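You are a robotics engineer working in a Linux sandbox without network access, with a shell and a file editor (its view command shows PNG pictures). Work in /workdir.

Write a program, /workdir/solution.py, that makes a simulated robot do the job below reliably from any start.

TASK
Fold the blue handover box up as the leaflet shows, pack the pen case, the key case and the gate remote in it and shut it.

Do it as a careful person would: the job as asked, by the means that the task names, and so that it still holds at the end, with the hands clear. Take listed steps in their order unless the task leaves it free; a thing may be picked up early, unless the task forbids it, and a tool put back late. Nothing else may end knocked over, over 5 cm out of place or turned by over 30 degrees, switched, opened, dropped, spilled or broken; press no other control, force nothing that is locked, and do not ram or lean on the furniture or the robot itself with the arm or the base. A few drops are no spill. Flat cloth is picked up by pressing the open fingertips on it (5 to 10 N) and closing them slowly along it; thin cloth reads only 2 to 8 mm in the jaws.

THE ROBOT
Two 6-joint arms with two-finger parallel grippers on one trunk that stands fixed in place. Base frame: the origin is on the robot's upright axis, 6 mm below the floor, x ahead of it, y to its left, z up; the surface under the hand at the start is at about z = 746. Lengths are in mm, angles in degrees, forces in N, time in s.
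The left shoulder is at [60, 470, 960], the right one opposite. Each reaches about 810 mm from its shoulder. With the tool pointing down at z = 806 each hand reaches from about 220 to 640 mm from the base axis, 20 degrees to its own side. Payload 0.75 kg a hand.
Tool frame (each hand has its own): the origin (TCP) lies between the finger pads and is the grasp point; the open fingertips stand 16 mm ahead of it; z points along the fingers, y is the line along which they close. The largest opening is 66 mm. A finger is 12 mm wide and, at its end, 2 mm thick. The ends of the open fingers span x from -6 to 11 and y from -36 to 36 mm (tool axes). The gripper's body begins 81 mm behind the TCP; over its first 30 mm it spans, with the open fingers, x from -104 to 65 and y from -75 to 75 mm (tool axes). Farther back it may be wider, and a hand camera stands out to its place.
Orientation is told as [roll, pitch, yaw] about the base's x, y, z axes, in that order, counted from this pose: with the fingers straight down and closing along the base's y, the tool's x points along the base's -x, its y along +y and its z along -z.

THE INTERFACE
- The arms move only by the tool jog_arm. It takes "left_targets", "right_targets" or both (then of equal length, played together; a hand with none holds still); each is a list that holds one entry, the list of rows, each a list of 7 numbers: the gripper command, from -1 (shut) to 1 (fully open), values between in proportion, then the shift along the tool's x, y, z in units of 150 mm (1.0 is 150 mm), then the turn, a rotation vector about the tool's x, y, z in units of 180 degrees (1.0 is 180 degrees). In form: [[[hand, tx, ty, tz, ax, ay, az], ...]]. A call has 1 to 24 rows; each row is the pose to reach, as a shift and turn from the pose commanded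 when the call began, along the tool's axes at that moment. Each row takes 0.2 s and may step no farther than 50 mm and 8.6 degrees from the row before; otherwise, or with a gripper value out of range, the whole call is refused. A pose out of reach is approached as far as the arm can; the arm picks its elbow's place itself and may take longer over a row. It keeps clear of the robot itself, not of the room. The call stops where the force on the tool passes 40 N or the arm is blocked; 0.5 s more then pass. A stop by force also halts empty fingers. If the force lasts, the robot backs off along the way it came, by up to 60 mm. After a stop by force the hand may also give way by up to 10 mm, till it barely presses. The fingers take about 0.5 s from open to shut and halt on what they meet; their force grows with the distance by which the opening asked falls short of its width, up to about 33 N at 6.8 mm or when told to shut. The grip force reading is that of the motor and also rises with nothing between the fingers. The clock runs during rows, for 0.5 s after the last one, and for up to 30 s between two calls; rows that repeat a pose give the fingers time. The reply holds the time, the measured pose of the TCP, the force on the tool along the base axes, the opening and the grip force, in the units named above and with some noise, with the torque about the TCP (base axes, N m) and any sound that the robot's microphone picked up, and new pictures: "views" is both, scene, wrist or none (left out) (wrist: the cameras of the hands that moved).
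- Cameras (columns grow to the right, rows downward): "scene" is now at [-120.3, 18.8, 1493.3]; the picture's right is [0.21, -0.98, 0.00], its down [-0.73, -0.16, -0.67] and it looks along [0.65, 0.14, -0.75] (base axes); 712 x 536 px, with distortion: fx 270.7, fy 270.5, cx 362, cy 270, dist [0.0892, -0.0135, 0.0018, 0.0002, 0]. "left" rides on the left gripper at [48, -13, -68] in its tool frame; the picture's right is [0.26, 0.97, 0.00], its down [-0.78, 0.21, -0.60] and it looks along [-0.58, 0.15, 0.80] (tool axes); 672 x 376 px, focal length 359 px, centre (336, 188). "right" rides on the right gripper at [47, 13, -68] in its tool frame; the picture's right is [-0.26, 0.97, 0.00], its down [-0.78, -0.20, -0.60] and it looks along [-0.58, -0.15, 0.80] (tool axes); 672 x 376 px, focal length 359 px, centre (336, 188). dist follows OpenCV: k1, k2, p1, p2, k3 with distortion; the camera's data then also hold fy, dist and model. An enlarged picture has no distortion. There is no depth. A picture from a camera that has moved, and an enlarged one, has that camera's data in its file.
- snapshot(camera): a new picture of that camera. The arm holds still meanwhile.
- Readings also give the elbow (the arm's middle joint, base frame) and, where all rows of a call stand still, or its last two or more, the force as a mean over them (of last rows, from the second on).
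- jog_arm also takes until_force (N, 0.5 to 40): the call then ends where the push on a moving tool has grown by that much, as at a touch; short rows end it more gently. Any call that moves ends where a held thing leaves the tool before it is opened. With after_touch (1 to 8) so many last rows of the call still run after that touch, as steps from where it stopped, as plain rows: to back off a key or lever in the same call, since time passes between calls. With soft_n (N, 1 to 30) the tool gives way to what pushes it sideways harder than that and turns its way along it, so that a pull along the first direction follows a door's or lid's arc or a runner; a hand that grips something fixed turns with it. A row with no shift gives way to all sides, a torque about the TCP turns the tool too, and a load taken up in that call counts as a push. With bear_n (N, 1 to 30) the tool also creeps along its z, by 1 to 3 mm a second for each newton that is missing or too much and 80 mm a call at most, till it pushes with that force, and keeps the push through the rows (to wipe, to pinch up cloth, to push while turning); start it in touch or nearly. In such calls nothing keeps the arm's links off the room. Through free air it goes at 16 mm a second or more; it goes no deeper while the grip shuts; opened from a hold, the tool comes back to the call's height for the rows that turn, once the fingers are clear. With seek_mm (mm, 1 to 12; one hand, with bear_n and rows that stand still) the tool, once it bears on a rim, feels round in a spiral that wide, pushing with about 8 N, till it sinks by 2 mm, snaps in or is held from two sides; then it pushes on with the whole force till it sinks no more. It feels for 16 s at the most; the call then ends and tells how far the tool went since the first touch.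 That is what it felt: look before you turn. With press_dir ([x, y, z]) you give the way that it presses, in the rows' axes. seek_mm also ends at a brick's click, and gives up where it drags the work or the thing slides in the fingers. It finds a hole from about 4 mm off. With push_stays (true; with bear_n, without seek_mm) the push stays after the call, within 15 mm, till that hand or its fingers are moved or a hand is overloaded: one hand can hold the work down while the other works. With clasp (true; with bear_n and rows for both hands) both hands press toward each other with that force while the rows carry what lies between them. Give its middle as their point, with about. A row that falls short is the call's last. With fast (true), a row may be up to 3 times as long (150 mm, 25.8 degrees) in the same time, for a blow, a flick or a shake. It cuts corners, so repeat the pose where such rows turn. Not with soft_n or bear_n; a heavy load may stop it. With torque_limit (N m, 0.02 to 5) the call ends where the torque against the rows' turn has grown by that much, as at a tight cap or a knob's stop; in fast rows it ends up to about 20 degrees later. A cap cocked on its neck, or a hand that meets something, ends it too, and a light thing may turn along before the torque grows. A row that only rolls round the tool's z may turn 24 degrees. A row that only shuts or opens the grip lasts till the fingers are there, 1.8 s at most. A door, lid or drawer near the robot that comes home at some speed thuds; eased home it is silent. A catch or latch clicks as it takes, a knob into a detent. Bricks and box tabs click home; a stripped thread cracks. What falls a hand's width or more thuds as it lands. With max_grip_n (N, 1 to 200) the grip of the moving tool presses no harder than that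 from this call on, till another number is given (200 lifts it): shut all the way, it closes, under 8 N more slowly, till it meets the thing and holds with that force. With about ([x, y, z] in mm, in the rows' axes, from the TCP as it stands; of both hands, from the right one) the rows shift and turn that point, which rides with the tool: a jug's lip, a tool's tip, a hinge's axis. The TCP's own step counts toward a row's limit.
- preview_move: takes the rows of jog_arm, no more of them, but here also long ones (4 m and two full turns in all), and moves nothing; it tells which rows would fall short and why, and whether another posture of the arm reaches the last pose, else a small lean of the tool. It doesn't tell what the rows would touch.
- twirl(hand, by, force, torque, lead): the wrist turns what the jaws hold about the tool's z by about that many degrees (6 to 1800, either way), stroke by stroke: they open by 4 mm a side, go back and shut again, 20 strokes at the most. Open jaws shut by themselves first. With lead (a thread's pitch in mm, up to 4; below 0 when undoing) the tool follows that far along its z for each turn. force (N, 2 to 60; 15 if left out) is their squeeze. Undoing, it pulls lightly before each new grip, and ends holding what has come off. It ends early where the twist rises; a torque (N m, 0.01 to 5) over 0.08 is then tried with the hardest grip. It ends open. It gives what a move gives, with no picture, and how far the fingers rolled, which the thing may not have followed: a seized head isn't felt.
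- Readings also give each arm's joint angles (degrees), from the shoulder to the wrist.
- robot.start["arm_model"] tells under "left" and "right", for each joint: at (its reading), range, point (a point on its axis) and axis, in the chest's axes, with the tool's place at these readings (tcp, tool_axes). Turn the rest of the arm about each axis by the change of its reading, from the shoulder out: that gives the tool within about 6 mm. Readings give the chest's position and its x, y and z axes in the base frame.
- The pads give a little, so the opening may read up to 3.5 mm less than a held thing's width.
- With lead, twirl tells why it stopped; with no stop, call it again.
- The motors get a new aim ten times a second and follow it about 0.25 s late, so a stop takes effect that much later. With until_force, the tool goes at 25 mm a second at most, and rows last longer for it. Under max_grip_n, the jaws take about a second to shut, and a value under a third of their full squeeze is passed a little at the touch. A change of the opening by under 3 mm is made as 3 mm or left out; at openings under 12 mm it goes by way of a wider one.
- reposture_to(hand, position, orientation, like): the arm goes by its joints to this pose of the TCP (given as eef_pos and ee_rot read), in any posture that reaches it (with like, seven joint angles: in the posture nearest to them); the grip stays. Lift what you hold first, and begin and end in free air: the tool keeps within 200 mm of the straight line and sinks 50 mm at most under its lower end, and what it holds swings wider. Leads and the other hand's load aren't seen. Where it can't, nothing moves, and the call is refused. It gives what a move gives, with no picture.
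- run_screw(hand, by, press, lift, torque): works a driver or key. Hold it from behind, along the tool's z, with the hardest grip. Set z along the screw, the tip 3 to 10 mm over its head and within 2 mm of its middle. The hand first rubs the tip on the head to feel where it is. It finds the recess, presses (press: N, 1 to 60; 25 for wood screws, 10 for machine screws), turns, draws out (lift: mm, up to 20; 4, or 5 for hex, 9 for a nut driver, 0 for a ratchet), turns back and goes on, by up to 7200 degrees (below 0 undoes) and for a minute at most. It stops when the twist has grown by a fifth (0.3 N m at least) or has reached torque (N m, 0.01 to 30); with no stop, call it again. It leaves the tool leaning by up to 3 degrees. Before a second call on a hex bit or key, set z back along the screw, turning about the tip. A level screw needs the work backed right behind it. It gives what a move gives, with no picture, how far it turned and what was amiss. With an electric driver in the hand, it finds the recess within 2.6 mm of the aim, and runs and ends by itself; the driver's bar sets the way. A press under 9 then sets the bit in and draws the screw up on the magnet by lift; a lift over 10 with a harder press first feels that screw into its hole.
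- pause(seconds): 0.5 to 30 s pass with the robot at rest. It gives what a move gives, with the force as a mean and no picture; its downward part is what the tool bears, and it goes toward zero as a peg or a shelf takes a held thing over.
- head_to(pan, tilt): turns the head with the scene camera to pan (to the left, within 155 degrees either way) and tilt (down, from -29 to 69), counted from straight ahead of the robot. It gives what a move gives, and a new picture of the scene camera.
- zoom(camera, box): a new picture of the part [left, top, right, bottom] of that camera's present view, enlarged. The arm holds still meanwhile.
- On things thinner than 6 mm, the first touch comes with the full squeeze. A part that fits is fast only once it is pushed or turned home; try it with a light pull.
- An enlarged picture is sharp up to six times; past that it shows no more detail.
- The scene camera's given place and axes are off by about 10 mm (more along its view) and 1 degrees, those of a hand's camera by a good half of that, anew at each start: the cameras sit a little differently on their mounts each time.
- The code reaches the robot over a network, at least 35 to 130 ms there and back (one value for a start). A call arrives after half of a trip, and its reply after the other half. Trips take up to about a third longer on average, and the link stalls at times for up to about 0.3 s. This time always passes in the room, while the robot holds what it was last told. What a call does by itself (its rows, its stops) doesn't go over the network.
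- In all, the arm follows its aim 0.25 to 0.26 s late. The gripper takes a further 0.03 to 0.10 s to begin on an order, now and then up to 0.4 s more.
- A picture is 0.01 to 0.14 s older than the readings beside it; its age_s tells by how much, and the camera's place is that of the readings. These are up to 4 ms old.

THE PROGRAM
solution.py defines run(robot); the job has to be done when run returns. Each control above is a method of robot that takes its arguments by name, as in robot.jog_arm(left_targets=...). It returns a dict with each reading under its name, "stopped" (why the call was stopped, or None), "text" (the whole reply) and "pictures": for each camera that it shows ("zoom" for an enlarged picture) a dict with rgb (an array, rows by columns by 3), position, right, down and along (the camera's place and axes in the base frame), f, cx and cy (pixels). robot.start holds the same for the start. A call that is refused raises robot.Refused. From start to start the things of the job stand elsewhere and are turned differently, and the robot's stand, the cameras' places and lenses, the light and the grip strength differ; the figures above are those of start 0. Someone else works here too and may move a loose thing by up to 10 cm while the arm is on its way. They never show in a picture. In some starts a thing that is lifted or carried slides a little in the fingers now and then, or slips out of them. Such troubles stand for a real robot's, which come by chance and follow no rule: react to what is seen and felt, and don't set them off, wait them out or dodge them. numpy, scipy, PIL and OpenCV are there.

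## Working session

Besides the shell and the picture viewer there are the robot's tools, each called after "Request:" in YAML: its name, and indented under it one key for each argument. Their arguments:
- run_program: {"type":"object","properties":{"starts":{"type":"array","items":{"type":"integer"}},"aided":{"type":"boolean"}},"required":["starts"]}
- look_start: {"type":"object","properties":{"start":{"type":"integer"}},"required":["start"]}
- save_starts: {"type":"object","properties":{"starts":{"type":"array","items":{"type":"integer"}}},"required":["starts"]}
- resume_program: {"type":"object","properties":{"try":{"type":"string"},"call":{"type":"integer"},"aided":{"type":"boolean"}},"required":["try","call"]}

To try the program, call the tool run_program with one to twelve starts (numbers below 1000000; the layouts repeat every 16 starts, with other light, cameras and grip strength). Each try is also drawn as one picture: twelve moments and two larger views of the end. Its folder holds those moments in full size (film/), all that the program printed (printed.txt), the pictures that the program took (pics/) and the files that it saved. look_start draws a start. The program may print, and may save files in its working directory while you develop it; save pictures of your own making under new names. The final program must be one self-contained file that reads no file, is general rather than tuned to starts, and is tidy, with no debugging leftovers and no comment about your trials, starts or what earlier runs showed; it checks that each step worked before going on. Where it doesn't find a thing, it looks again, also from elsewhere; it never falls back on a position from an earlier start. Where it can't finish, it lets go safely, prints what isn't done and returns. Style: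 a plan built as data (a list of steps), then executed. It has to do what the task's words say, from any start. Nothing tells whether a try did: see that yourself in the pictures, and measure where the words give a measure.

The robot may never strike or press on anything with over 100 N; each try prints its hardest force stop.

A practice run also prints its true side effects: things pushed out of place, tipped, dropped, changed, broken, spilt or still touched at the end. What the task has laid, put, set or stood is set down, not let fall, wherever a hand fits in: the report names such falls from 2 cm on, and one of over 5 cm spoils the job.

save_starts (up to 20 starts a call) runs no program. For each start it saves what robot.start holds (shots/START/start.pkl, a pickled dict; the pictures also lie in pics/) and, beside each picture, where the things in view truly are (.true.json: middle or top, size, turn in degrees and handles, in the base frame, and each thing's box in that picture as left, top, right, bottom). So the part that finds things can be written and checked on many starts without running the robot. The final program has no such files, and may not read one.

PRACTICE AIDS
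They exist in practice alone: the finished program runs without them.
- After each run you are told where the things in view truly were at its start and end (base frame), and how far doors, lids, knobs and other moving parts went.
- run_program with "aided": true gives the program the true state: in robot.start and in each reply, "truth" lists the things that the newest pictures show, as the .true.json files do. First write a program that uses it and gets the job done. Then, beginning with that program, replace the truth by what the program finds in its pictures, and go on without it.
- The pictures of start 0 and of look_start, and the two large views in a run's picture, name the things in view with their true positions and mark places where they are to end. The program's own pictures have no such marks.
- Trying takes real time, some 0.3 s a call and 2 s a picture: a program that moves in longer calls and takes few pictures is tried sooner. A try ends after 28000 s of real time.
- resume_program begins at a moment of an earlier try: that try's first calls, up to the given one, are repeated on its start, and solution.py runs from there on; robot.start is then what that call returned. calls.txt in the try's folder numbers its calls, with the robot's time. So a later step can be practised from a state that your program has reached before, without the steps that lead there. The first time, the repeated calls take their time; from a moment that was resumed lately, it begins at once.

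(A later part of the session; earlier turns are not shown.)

View /workdir/pics/m.png

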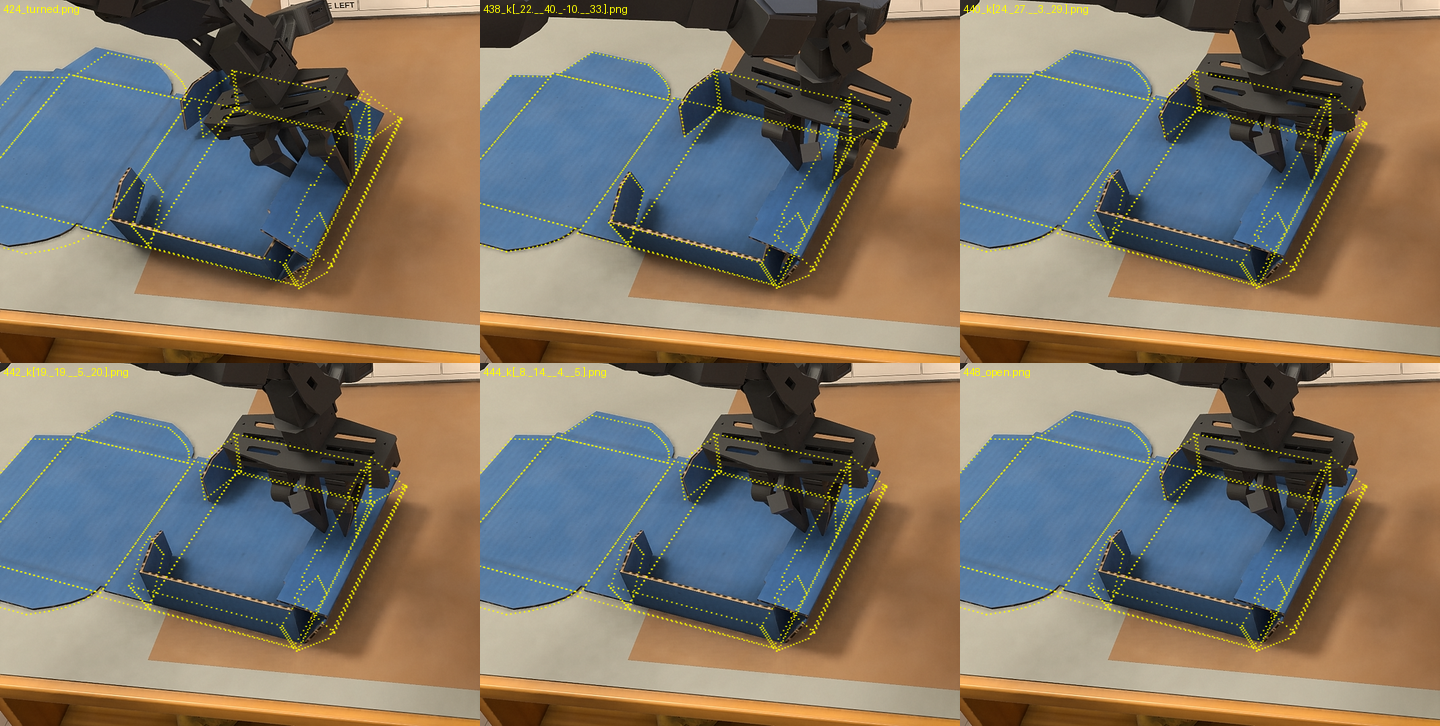

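```bash
cd /workdir && wc -l src/*.py dev/*.py dev/*.sh
```

```text
  101 src/a_geom.py
  285 src/b_arm.py
  132 src/c_box.py
  143 src/d_vision.py
  121 src/e_cell.py
  138 src/f_fold.py
   97 dev/dbg.py
   28 dev/exp.py
   55 dev/fingerfit.py
   66 dev/flatfit.py
   36 dev/kinfit.py
   50 dev/lib0.py
   19 dev/maps.py
   13 dev/mont.py
   11 dev/off.py
   16 dev/rect.py
   15 dev/servo.py
   20 dev/sub.py
    2 dev/ed.sh
    3 dev/mk.sh
    5 dev/show.sh
 1356 total
```

```bash
cd /workdir && cat src/a_geom.py src/b_arm.py
```

```text
import itertools
import re

import cv2
import numpy as np
from scipy.optimize import least_squares
from scipy.spatial import ConvexHull
from scipy.spatial.transform import Rotation

# ---------------------------------------------------------------- poses

X, Y, Z = np.eye(3)
TOOL_DOWN = np.diag([-1.0, 1.0, -1.0])


def vec(*values):
    return np.array(values, float)


def norm(v):
    return float(np.linalg.norm(v))


def unit(v):
    v = np.asarray(v, float)
    return v / (np.linalg.norm(v, axis=-1, keepdims=True) + 1e-12)


def sin(degrees):
    return np.sin(np.radians(degrees))


def cos(degrees):
    return np.cos(np.radians(degrees))


def wrap(degrees, period=360.0):
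    return (degrees + period / 2) % period - period / 2


def heading(v):
    return float(np.degrees(np.arctan2(v[1], v[0])))


def spin(rotvec):
    """Rotation matrix of a rotation vector in degrees."""
    return cv2.Rodrigues(np.radians(np.asarray(rotvec, float)))[0]


def rotvec_of(R):
    return Rotation.from_matrix(R[:3, :3]).as_rotvec(degrees=True)


def pose(R=np.eye(3), p=(0, 0, 0)):
    T = np.eye(4)
    T[:3, :3], T[:3, 3] = R, p
    return T


def shift(p):
    return pose(p=p)


def inverse(T):
    return pose(T[:3, :3].T, -T[:3, :3].T @ T[:3, 3])


def apply(T, points):
    return np.asarray(points, float) @ T[:3, :3].T + T[:3, 3]


def about(point, axis, degrees):
    """Turn about the line through point along axis."""
    R = spin(np.asarray(axis, float) * degrees)
    return pose(R, point - R @ point)


def small_pose(v):
    """Pose from a shift in mm and a rotation vector in degrees."""
    return pose(spin(v[3:]), v[:3])


def pose_vector(T):
    return np.concatenate([T[:3, 3], rotvec_of(T)])


def blend(A, B, share):
    return A @ small_pose(pose_vector(inverse(A) @ B) * share)


def tool_axes(along, closing):
    """Tool orientation with the fingers along one direction and the jaws closing along another."""
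    z = unit(along)
    y = unit(closing - z * np.dot(closing, z))
    return np.stack([np.cross(y, z), y, z], axis=1)


def squared(axes):
    """The rotation matrix nearest to rounded axes."""
    u, _, v = np.linalg.svd(axes)
    return u @ v


# ---------------------------------------------------------------- arms

class Trouble(Exception):
    """A step did not work."""


OPEN = 66.0
TIP = vec(4.7, 0.0, 16.0)
JOINT_LOW = vec(-170, -100, 24, -170, 12, -170)
JOINT_HIGH = vec(170, 67, 170, 170, 122, 170)
# A joint rests short of its command by these weights of [weight, way, way * |load|], in degrees.
LAG_GUESS = np.array([[0, 0.15, 0], [-0.155, 0.25, 0.08], [-0.13, 0.15, 0.13],
                      [-0.3, 0.15, 0], [-0.3, 0.25, 0], [0, 0.2, 0]])
LAG_DOUBT = np.array([[0.01, 0.03, 0.01], [0.04, 0.1, 0.03], [0.05, 0.1, 0.04],
                      [0.2, 0.04, 0.05], [0.2, 0.04, 0.05], [0.01, 0.04, 0.01]])
# Degrees by which each joint gives under one newton metre.
GIVE = vec(0.95, 0.216, 0.22, 3.0, 0.7, 3.0)
# The robot stops at a force reading of 40 N, which includes the joints' friction.
FORCE_CEILING = 32.0


def fingertip(finger, opening):
    """End of one finger's pad (finger is +1 or -1, or 0 for the middle) in the tool frame."""
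    return TIP + Y * finger * opening / 2


def tool_at(point, R, finger=0, opening=0.0):
    """Tool pose with orientation R that puts a fingertip at point."""
    return pose(R, point - R @ fingertip(finger, opening))


def sections(*slices):
    """Corners of a solid that is given as slices of (z, x range, y range)."""
    return np.array([(x, y, z) for z, xs, ys in slices for x in xs for y in ys], float)


# A finger, with y counted from its pad; then the rail, the body and the cameras of a hand.
FINGER = sections((16, (-0.25, 9.73), (0.03, 1.72)), (-16, (-11.58, 16.12), (3.07, 15.6)),
                  (-46, (-23, 23), (6, 23)), (-72, (-23, 23), (8.5, 26)))
BODY = [sections((-72, (-22, 22), (-75, 75)), (-100, (-22, 22), (-75, 75))),
        sections((-90, (-40, 40), (-40, 40)), (-230, (-40, 40), (-40, 40))),
        sections((-100, (-106, -30), (-23, 23)), (-145, (-106, -30), (-23, 23))),
        sections((-64, (40, 69), (-26, 0)), (-92, (40, 69), (-26, 0)))]
FINGER_PLANES, BODY_PLANES = ConvexHull(FINGER).equations, [ConvexHull(part).equations for part in BODY]


class Goal:
    """A tool pose and opening, and the force that one of the fingertips is to exert there."""

    def __init__(self, T, opening, force=(0, 0, 0), finger=0):
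        self.T, self.opening = T, opening
        self.wrench = np.concatenate([force, np.cross(T[:3, :3] @ fingertip(finger, opening), force)])


class Arm:
    """One arm: its kinematics, the errors of its readings, and the lag of its soft joints."""

    def __init__(self, robot, side):
        self.robot, self.side = robot, side
        model = robot.start["arm_model"][side]
        points = np.array(model["point"]) + robot.start["chest position"]
        self.shoulder = points[1]
        upper = points[3] - points[1]
        self.upper = norm(upper)
        self.crook = heading(vec(upper[2], upper @ unit(np.cross(model["axis"][1], Z)))) - model["at"][1]
        self.fore = norm(points[5] - points[3])
        self.hand = norm(np.subtract(model["tcp"], model["point"][5]))
        self.offsets, self.base = np.zeros(6), np.zeros(3)
        self.reply = robot.start
        self.command = pose(squared(np.transpose(model["tool_axes"])), np.add(model["tcp"], robot.start["chest position"]))
        self.mount = inverse(self.command) @ camera_pose(robot.start["pictures"][side])
        self.signs = np.sign((self.links(self.angles(self.command))[1] * np.delete(model["axis"], 2, axis=0)).sum(1))
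        self.aim = self.joints()
        self.way, self.lead, self.trim, self.wrench = np.zeros((4, 6))
        self.grip, self.astray = OPEN, True
        self.lag = LAG_GUESS.copy()
        self.lag_cov = np.array([np.diag(d ** 2) for d in LAG_DOUBT])

    def links(self, q):
        """Points and axes of the joints, and the tool pose, as the motors reckon them."""
        turn = spin(Z * q[0])
        elbow = self.shoulder + turn @ spin(Y * (q[1] + self.crook)) @ Z * self.upper
        fore = turn @ spin(Y * (q[1] + q[2])) @ spin(Z * q[3])
        wrist = elbow + fore[:, 2] * self.fore
        R = fore @ spin(Y * q[4]) @ spin(Z * q[5])
        points = np.array([self.shoulder, self.shoulder, elbow, wrist, wrist, wrist])
        axes = np.array([Z, turn[:, 1], turn[:, 1], fore[:, 2], fore[:, 1], R[:, 2]])
        return points, axes, pose(R, wrist + R[:, 2] * self.hand)

    def angles(self, T):
        """Inverse of links."""
        reach = T[:3, 3] - T[:3, 2] * self.hand - self.shoulder
        bend = (reach @ reach - self.upper ** 2 - self.fore ** 2) / (2 * self.upper * self.fore)
        bend = np.degrees(np.arccos(np.clip(bend, -1, 1)))
        lean = (heading(vec(reach[2], norm(reach[:2])))
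                - heading(vec(self.upper + self.fore * cos(bend), self.fore * sin(bend))))
        W = (spin(Z * heading(reach)) @ spin(Y * (lean + bend))).T @ T[:3, :3]
        return vec(heading(reach), lean - self.crook, bend + self.crook, heading(W[:, 2]),
                   heading(vec(W[2, 2], norm(W[:2, 2]))), heading(vec(-W[2, 0], W[2, 1])))

    def load(self, q):
        """Rough torque of the arm's own weight on each joint, in N m."""
        points, axes, T = self.links(q)
        weights = [(1, 7.8, 0.3 * points[1] + 0.7 * points[2]), (2, 7.2, 0.38 * points[2] + 0.62 * points[3]),
                   (5, 7.2, apply(T, (-8, 0, -108)))]
        torque = np.zeros(6)
        for last, newtons, centre in weights:
            torque[:last + 1] += (np.cross(centre - points, -Z * newtons) * axes).sum(1)[:last + 1] / 1000
        return torque

    def joints(self):
        """The joint readings, made finer by the reading of the tool's place."""
        q = self.signs * np.delete(self.reply[self.side + "_joint angles"], 2)
        points, axes, T = self.links(q)
        J = np.radians(np.cross(axes, T[:3, 3] - points))
        return q + J @ np.linalg.solve(J.T @ J + 6 * np.eye(3), self.reply[self.side + "_eef_pos"] - T[:3, 3])

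    def reposture(self, T):
        """Go to a pose by the joints; afterwards the commanded pose is known exactly."""
        turn = Rotation.from_matrix(T[:3, :3] @ TOOL_DOWN).as_euler("xyz", degrees=True)
        self.reply = self.robot.reposture_to(hand=self.side, position=T[:3, 3].tolist(), orientation=turn.tolist())
        self.command, self.aim = T, self.joints()
        self.way, self.trim, self.wrench = np.zeros((3, 6))
        self.lead, self.astray = self.angles(T) - self.aim, False

    def true_pose(self, q):
        return shift(self.base) @ self.links(q + self.offsets)[2]

    def solve(self, T):
        return self.angles(shift(-self.base) @ T) - self.offsets

    def margin(self, T):
        """Degrees by which the joints stay inside their range at this pose."""
        q = self.solve(T)
        return min((q - JOINT_LOW).min(), (JOINT_HIGH - q).min())

    def clearance(self, points, T, opening):
        """How far the hand stays from these points at this pose."""
        local = apply(inverse(T), points) * (1, np.sign(self.shoulder[1]), 1)
        beside = np.column_stack([local[:, 0], np.abs(local[:, 1]) - opening / 2, local[:, 2]])
        return min((p @ planes[:, :3].T + planes[:, 3]).max(1).min(initial=99.0)
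                   for p, planes in [(beside, FINGER_PLANES)] + [(local, planes) for planes in BODY_PLANES])

    @property
    def tool(self):
        return self.true_pose(self.joints())

    @property
    def target(self):
        return self.true_pose(self.aim)

    @property
    def opening(self):
        return self.reply[self.side + "_opening"]

    @property
    def force(self):
        return np.array(self.reply[self.side + "_contact_force"])

    def tip(self, finger=0):
        return apply(self.tool, fingertip(finger, self.opening))

    def lag_terms(self, q, effort=0.0):
        weight = self.load(q)
        return np.stack([weight, self.way, self.way * np.abs(weight - effort)], axis=1)

    def learn_lag(self):
        """Refine the lag model from where a move through free air came to rest."""
        q = self.joints()
        terms, lags = self.lag_terms(q), self.angles(self.command) - q
        for j in np.flatnonzero(np.abs(self.way) > 0.99):
            gain = self.lag_cov[j] @ terms[j] / (terms[j] @ self.lag_cov[j] @ terms[j] + 0.12 ** 2)
            self.lag[j] += gain * np.clip(lags[j] - self.lag[j] @ terms[j], -0.6, 0.6)
            self.lag_cov[j] -= np.outer(gain, terms[j] @ self.lag_cov[j])

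    def steps_along(self, goals, pace, turn):
        """Joint angles, opening and wrench, row by row, along straight lines through goals."""
        steps, T, grip, wrench = [], self.target, self.grip, self.wrench
        for goal in goals:
            if self.margin(goal.T) < -4:
                raise Trouble(f"the {self.side} arm cannot reach its next pose")
            move = pose_vector(inverse(T) @ goal.T)
            count = max(1, int(np.ceil(max(norm(move[:3]) / pace, norm(move[3:]) / turn))))
            for share in np.arange(1, count + 1) / count:
                steps.append((self.solve(blend(T, goal.T, share)), grip + (goal.opening - grip) * share,
                              wrench + (goal.wrench - wrench) * share))
            T, grip, wrench = goal.T, goal.opening, goal.wrench
        return steps

    def advance(self, step):
        """Move the commanded pose on by a row, ahead of the joints by their lag and give. Returns the lead still owed."""
        q, self.grip, self.wrench = step
        self.way, self.aim = np.clip(self.way + (q - self.aim) / 0.08, -1, 1), q
        points, axes, T = self.links(q)
        levers = np.hstack([np.cross(axes, T[:3, 3] - points), axes]) / 1000
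        effort = levers @ self.wrench
        lags = self.lag * self.lag_terms(q, effort)
        friction = lags[:, 1:].sum(1)
        felt = np.linalg.lstsq(levers, friction / GIVE, rcond=0.01)[0][:3]
        share = max([0.0] + [s for s in np.linspace(0, 1, 11) if norm(self.wrench[:3] + s * felt) < FORCE_CEILING])
        lead = lags[:, 0] + share * friction + GIVE * effort + self.trim
        self.lead = self.lead + (lead - self.lead) / max(1.0, np.abs(lead - self.lead).max() / 0.8)
        self.command = self.links(q + self.lead)[2]
        return np.abs(lead - self.lead).max()

    def recover(self):
        """After a stop, reckon the commanded pose from the force on the tool."""
        self.aim, self.astray = self.joints(), True
        self.way, self.trim, self.wrench = np.zeros((3, 6))
        points, axes, T = self.links(self.aim)
        effort = -np.cross(axes, T[:3, 3] - points) @ self.force / 1000 - axes @ self.reply[self.side + "_torque"]
        self.lead = (self.lag[:, 0] * self.load(self.aim) + GIVE * effort) * (1, 1, 1, 0, 0, 0)
        self.command = self.links(self.aim + self.lead)[2]

    def play(self, steps, **options):
        """Run steps. Returns False if the robot stopped short; card that merely leaves the jaws does not count."""
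        steps = list(steps)
        while steps:
            rows, sent, origin = [], [], inverse(self.command)
            length = 24 if len(steps) > 32 or len(steps) < 23 else len(steps) - 9
            while steps and len(rows) < length:
                sent.append(steps[0])
                if self.advance(steps[0]) < 0.01 or len(steps) > 1:
                    steps.pop(0)
                move = pose_vector(origin @ self.command)
                rows.append([float(np.clip(2 * self.grip / OPEN - 1, -1, 1)), *(move[:3] / 150).tolist(), *(move[3:] / 180).tolist()])
            self.reply = self.robot.jog_arm(**{self.side + "_targets": [rows]}, **options)
            servo_log(self, options)  #DEV
            if self.reply["stopped"] or "commanded pose" in self.reply["text"]:
                self.recover()
                slip = re.search(r"row (\d+).*left the tool", self.reply["text"])
                if not slip:
                    return False
                steps = sent[min(int(slip[1]), len(sent)) - 1:] + steps
        return True

    def follow(self, goals, pace=8.0, turn=4.0, **options):
        return self.play(self.steps_along(goals, pace, turn), **options)

    def move(self, T, opening=None, pace=8.0, turn=4.0, **options):
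        return self.follow([Goal(T, self.grip if opening is None else opening)], pace, turn, **options)

    def jaws(self, opening, rows=2, **options):
        return self.play([(self.aim, opening, self.wrench)] * rows, **options)

    def swing(self, goal, opening, height):
        """Go to goal through free air, with the fingertips at this height or more on the way."""
        def raised(T):
            T = shift(Z * max(0.0, height + 25 - T[2, 3])) @ T
            reach = T[:3, 3] - T[:3, 2] * self.hand - self.shoulder
            return shift(-unit(reach * (1, 1, 0)) * 1.1 * max(0.0, norm(reach) - self.upper - self.fore + 6)) @ T

        start, end = raised(self.target), raised(goal)
        self.trim, self.wrench = np.zeros((2, 6))
        if self.astray:
            self.move(start, pace=15)
            self.reposture(shift(Z * 15) @ self.command)
        steps = self.steps_along([Goal(start, self.grip)], 25, 6)
        q0, q1 = self.solve(start), self.solve(end)
        fine = [self.true_pose(q0 + (q1 - q0) * share) for share in np.linspace(0, 1, 21)]
        moves = [pose_vector(inverse(a) @ b) for a, b in zip(fine, fine[1:])]
        count = 1 + int(20 * max(max(norm(m[:3]) / 36, norm(m[3:]) / 6.5) for m in moves))
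        for share in np.arange(1, count + 1) / count:
            T = raised(self.true_pose(q0 + (q1 - q0) * share))
            steps.append((self.solve(T), self.grip + (opening - self.grip) * share, self.wrench))
        count = 2 + int((end[2, 3] - goal[2, 3]) / 16)
        steps += [(self.solve(blend(end, goal, sin(90 * share))), opening, self.wrench) for share in np.arange(1, count + 1) / count]
        if self.margin(goal) < -4 or not self.play(steps + steps[-1:]):
            raise Trouble(f"the {self.side} arm did not get to its next pose")
        self.learn_lag()

    def settle(self, within=1.5, tries=4):
        """Lean on the command till the tool is within so many millimetres of its target."""
        for _ in range(tries):
            miss = pose_vector(inverse(self.target) @ self.tool)
            print('   settle', self.side, miss) if VERBOSE else 0  #DEV
            if norm(miss[:3]) < within and norm(miss[3:]) < within / 2:
                return
            short = self.aim - self.joints()
            against = short * self.way < -0.08
            self.way = np.where(against, np.sign(short) * 0.5, self.way)
            self.trim = self.trim + np.where(against, 0, np.clip(short, -2, 2))
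            self.jaws(self.grip, rows=1)
```

```bash
cd /workdir && cat src/c_box.py src/d_vision.py
```

```text
# ---------------------------------------------------------------- the box
# Box frame: origin in the middle of the floor panel, y toward the lid, z up.

CARD = 3.0
SIDE_X, WALL_Y, EAR_Y, WING_X = 94.0, 79.0, 75.5, 89.7
SIDE_H, WALL_H, TOP_W, INNER_H, LID_L, WING_H, FLAP_H = 50.8, 51.5, 6.7, 48.6, 147.9, 42.8, 42.8


def mirrored(half):
    return half + [(-x, y) for x, y in reversed(half)]


def blank_panels():
    """name: (parent, a point on the crease, the crease's axis, outline), all on the flat blank."""
    panels = {
        "floor": (None, None, None, mirrored([(94, -79), (94, 79)])),
        "front": ("floor", (0, -79), -X, mirrored([(95.7, -130.5), (95.7, -79)])),
        "top": ("front", (0, -130.5), -X, mirrored([(90.8, -137.2), (91, -130.5)])),
        "inner": ("top", (0, -137.2), -X, mirrored([(33.8, -185.8), (36.2, -188.8), (67.3, -188.8),
                                                    (69.4, -185.8), (88.2, -185.8), (90.8, -137.2)])),
        "back": ("floor", (0, 79), X, mirrored([(94.3, 79), (94.3, 130.5)])),
        "lid": ("back", (0, 130.5), X, mirrored([(90, 130.5), (90, 278.4)])),
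        "flap": ("lid", (0, 278.4), X, mirrored([(84.9, 278.4), (73.2, 321.2)])),
    }
    for s in (-1, 1):
        def outline(*points):
            return [(s * x, y) for x, y in points][::s]

        panels["side", s] = ("floor", (s * SIDE_X, 0), -s * Y, outline((94, -75.7), (144.8, -75.7), (144.8, 75.7), (94, 75.7)))
        panels["front ear", s] = (("side", s), (0, -EAR_Y), -X,
                                  outline((97, -75.5), (97, -135.5), (133, -135.5), (142.9, -115.3), (142.9, -75.5)))
        panels["back ear", s] = (("side", s), (0, EAR_Y), X,
                                 outline((142.9, 75.5), (142.9, 114.2), (133, 134), (97, 134), (97, 75.5)))
        panels["wing", s] = ("lid", (s * WING_X, 0), -s * Y,
                             outline((90, 136.6), (98, 138.4), (106.2, 143.8), (114.5, 152.6), (122.9, 165.1),
                                     (132.5, 183.3), (132.5, 254.9), (90, 271.6)))
    return panels


PANELS = blank_panels()
NAMES = list(PANELS)
OUTLINES = [np.array(p[3], np.float32) for p in PANELS.values()]
SLOTS = [np.array([(s * 33.5, -74.9), (s * 33.5, -70.3), (s * 70, -70.3), (s * 70, -74.9)][::s], np.float32) for s in (-1, 1)]


def panel_map():
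    """Which panel lies at each half millimetre of the flat blank (-1 for none)."""
    chart = np.full((1200, 800), -1, np.int32)
    for index, outline in list(enumerate(OUTLINES)) + [(-1, slot) for slot in SLOTS]:
        cv2.fillPoly(chart, [np.round((outline + 200) * 2).astype(np.int32)], index)
    return chart


PANEL_MAP = panel_map()


def panel_at(points):
    cells = np.clip(np.round((points[..., :2] + 200) * 2), 0, (799, 1199)).astype(int)
    return PANEL_MAP[cells[..., 1], cells[..., 0]]


def cut_edges():
    """Samples along the cut edges of the blank: panel, place, and outward direction."""
    samples = []
    for index, outline in list(enumerate(OUTLINES)) + [(0, slot) for slot in SLOTS]:
        for a, b in zip(outline, np.roll(outline, -1, axis=0)):
            count = int(norm(b - a) / 3)
            out = unit(vec(b[1] - a[1], a[0] - b[0]))
            for share in (np.arange(count) + 0.5) / max(count, 1):
                point = a + (b - a) * share
                if panel_at(point + out) < 0:
                    samples.append((index, *point, 0, *out, 0))
    samples = np.array(samples)
    return samples[:, 0].astype(int), samples[:, 1:4], samples[:, 4:]


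EDGE_PANEL, EDGE_POINT, EDGE_OUT = cut_edges()


def face_points(outline):
    """Points all over a panel, its rim included."""
    rim = [np.linspace(a, b, 2 + int(norm(b - a) / 3)) for a, b in zip(outline, np.roll(outline, -1, axis=0))]
    grid = np.mgrid[-150:150:4, -190:324:4].reshape(2, -1).T.astype(float)
    inside = grid[[cv2.pointPolygonTest(outline, tuple(point), False) > 0 for point in grid]]
    return np.pad(np.vstack(rim + [inside]), ((0, 0), (0, 1)))


FACE_POINTS = [face_points(outline) for outline in OUTLINES]


def carried_by(name):
    """Indices of the panels that move with this panel's crease."""
    return [NAMES.index(name)] + [i for child in NAMES if PANELS[child][0] == name for i in carried_by(child)]


class Box:
    """Pose of the box and the angles of its creases."""

    def __init__(self, T, folds=None):
        self.T = T
        self.folds = dict(folds or dict.fromkeys(NAMES[1:], 0.0))

    def folded(self, changes):
        return Box(self.T, {**self.folds, **changes})

    def at(self, x, y, z):
        return apply(self.T, (x, y, z))

    def frames(self):
        """For each panel, the pose that takes flat blank coordinates to the room."""
        frames = {"floor": self.T}
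        for name in NAMES[1:]:
            parent, point, axis, _ = PANELS[name]
            frames[name] = frames[parent] @ about(vec(*point, 0), axis, self.folds[name])
        return frames

    def raised_points(self):
        """Points all over the card that stands up from the table."""
        points = np.vstack([apply(T, face) for T, face in zip(self.frames().values(), FACE_POINTS)])
        return points[points[:, 2] > self.T[2, 3] + 2.5]

    def cast(self, eye, rays):
        """First panel that each ray from eye meets (-1 for none), and how many ray lengths away."""
        panel, depth = np.full(len(rays), -1), np.full(len(rays), np.inf)
        for index, T in enumerate(self.frames().values()):
            origin, way = apply(inverse(T), eye), rays @ T[:3, :3]
            along = (np.sign(origin[2]) * CARD / 2 - origin[2]) / (way[:, 2] + 1e-9)
            hit = (along > 0) & (along < depth) & (panel_at(origin + way * along[:, None]) == index)
            panel[hit], depth[hit] = index, along[hit]
        return panel, depth


# ---------------------------------------------------------------- seeing

def camera_pose(picture):
    return pose(squared(np.stack([picture["right"], picture["down"], picture["along"]], axis=1)), picture["position"])


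class View:
    """A picture with the pose of its camera."""

    def __init__(self, picture, T):
        self.picture, self.T = picture, T
        self.rgb = picture["rgb"].astype(np.float32)
        self.light = self.rgb.max(axis=2)
        tint = self.rgb[..., 2] - self.rgb[..., 0]
        card = tint > np.maximum(18, 0.3 * self.light)
        self.blue = np.clip(tint / np.median(np.append(tint[card], 60)), -1, 1.2).astype(np.float32)

    def project(self, points):
        p = self.picture
        local = apply(inverse(self.T), points)
        xy = local[..., :2] / np.maximum(local[..., 2:], 1.0)
        if "dist" in p:
            r2 = np.minimum((xy ** 2).sum(-1, keepdims=True), 3)
            xy = xy * (1 + p["dist"][0] * r2 + p["dist"][1] * r2 ** 2)
        return xy * (p["f"], p.get("fy", p["f"])) + (p["cx"] - 0.5, p["cy"] - 0.5)

    def sample(self, image, pixels, outside=np.nan):
        pixels = np.clip(pixels, -99, 9999).astype(np.float32)
        return cv2.remap(image, pixels[..., 0], pixels[..., 1], cv2.INTER_LINEAR, borderValue=outside)

    def from_above(self, image, corner, shape, cell):
        """The image laid on the level plane through corner; rows run along y, columns along x."""
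        rows, columns = np.indices(shape)
        return self.sample(image, self.project(corner + cell * (columns[..., None] * X + rows[..., None] * Y)), 0)

    def slopes(self, points, normals):
        """Pixels along the image normals for each millimetre that the points move."""
        here = self.project(points)
        return np.stack([((self.project(points + 0.1 * axis) - here) * normals).sum(1) * 10 for axis in (X, Y, Z)], axis=1)


def twist_columns(slopes, points, frame):
    """Change of each edge's place for a shift (mm) and turn (degrees) of the points in this frame."""
    turning = np.radians(np.cross(points - frame[:3, 3], slopes))
    return np.hstack([slopes @ frame[:3, :3], turning @ frame[:3, :3]])


def robust_step(J, misses, scale, drift, doubt):
    """Gauss-Newton step that discounts outliers and pulls back toward the first guess."""
    step, prior = np.zeros(J.shape[1]), 1 / np.square(doubt)
    for spread in (3, 2, 1.4, 1, 1):
        weights = 1 / (1 + ((misses - J @ step) / (scale * spread)) ** 2) ** 2 / (2 * scale) ** 2
        H = J.T @ (J * weights[:, None])
        step = np.linalg.solve(H + np.diag(prior), J.T @ (weights * misses) - prior * drift)
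    return step, H


def finger_edges(view, reach):
    """Outline points of the open fingers, their image normals, and how far off the picture shows them."""
    points, normals = [], []
    for finger in (1, -1):
        corners = (FINGER[:8] + Y * OPEN / 2) * (1, finger, 1)
        pixels = view.project(corners)
        hull = cv2.convexHull(pixels.astype(np.float32), returnPoints=False)[:, 0]
        for a, b in zip(hull, np.roll(hull, -1)):
            if min(a, b) < 4:
                run = pixels[b] - pixels[a]
                count = 1 + int(norm(run) / 4)
                points += [corners[a] + (corners[b] - corners[a]) * (k + 0.5) / count for k in range(count)]
                normals += [unit(vec(run[1], -run[0]))] * count
    points, normals = np.array(points), np.array(normals)
    offsets = np.arange(-reach - 3, reach + 3.1, 0.5)
    light = view.sample(view.light, view.project(points)[:, None] + normals[:, None] * offsets[:, None], 0)
    root = np.sqrt(np.minimum(light, 100))
    rise = np.where(root[:, :-10] < 7.5, root[:, 10:] - root[:, :-10], 0)
    window = rise.argmax(1)[:, None] + np.arange(10)
    weights = np.maximum(np.take_along_axis(np.diff(light), window, axis=1), 1e-3) ** 2
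    misses = (weights * (offsets[window] + 0.25)).sum(1) / weights.sum(1)
    found = rise.max(1) > 2.5
    return points[found], normals[found], misses[found]


def fit_mount(views, mount):
    """True pose of a hand camera in the tool frame, from how the open fingers look."""
    drift = np.zeros(6)
    for reach in (70, 50, 30, 15, 8, 4, 3):
        rows, misses = [], []
        for view in views:
            view.T = inverse(small_pose(drift)) @ mount
            points, normals, miss = finger_edges(view, reach)
            rows.append(twist_columns(view.slopes(points, normals), points, np.eye(4)))
            misses.append(miss)
        drift += robust_step(np.vstack(rows), np.concatenate(misses), reach / 4, drift, vec(6, 6, 6, 0.15, 0.15, 0.15))[0]
    return inverse(small_pose(drift)) @ mount


def find_blank(view, height):
    """Rough pose of the flat blank on a table of about this height, or None."""
    cell, corner = 5.0, vec(-350, -900, height)
    votes = np.where(view.blue > 0.5, 1.0, np.where(view.blue < -0.15, -1.0, 0.0) * (view.light > 75))
    chart = view.from_above(votes.astype(np.float32), corner, (400, 310), cell)
    best = (0.0, None)
    for yaw in range(0, 360, 3):
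        shape = np.full((141, 141), 0, np.float32)
        for outline in OUTLINES:
            cv2.fillPoly(shape, [np.round(outline @ spin(Z * yaw)[:2, :2].T / cell + 70).astype(np.int32)], 1)
        pattern = 2 * shape - cv2.dilate(shape, np.ones((7, 7)))
        _, score, _, (column, row) = cv2.minMaxLoc(cv2.matchTemplate(chart, pattern, cv2.TM_CCORR) / shape.sum())
        if score > best[0]:
            best = score, pose(spin(Z * yaw), corner + cell * vec(column + 70, row + 70, 0))
    return best[1] if best[0] > 0.6 else None


def rim_edges(view, reach):
    """Rim points of the flat blank, their image normals, and how far off the picture shows them."""
    points = EDGE_POINT + Z * CARD / 2
    pixels = view.project(points)
    run = unit(view.project(points + np.cross(Z, EDGE_OUT)) - pixels)
    normals = np.stack([-run[:, 1], run[:, 0]], axis=1)
    offsets = np.arange(-reach - 6, reach + 6.1, 0.5)
    probes = pixels[:, None] + normals[:, None] * offsets[:, None]
    blue, light = view.sample(view.blue, probes), view.sample(view.light, probes)
    before, after = blue[:, 12:-13] - 0.3, blue[:, 13:-12] - 0.3
    edge = ((before >= 0) & (after < 0) & (blue[:, 6:-19] > 0.55) & (np.minimum(blue[:, 19:-6], blue[:, 25:]) < 0)
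            & (np.maximum(light[:, 19:-6], light[:, 25:]) > 70))
    places = np.where(edge, offsets[12:-13] + 0.5 * before / (before - after + 1e-9), np.inf)
    misses = places[np.arange(len(points)), np.abs(places).argmin(1)]
    found = np.isfinite(misses)
    return points[found], normals[found], misses[found]


def fit_camera(view):
    """Refine view.T, a camera's pose in the flat blank's frame. Returns the fit's weight matrix, or None."""
    for reach in (60, 50, 40, 30, 20, 12, 8, 5, 3, 3):
        points, normals, misses = rim_edges(view, reach)
        J = -twist_columns(view.slopes(points, normals), points, view.T)
        step, H = robust_step(J, misses, reach / 5, np.zeros(6), vec(12, 12, 12, 4, 4, 4))
        view.T = view.T @ small_pose(step)
    if (np.abs(misses) < 0.7).sum() < max(90, 0.75 * len(misses)):
        return None
    return np.linalg.cholesky(np.linalg.inv(np.linalg.inv(H) + np.diag([0.1] * 3 + [0.004] * 3))).T
```

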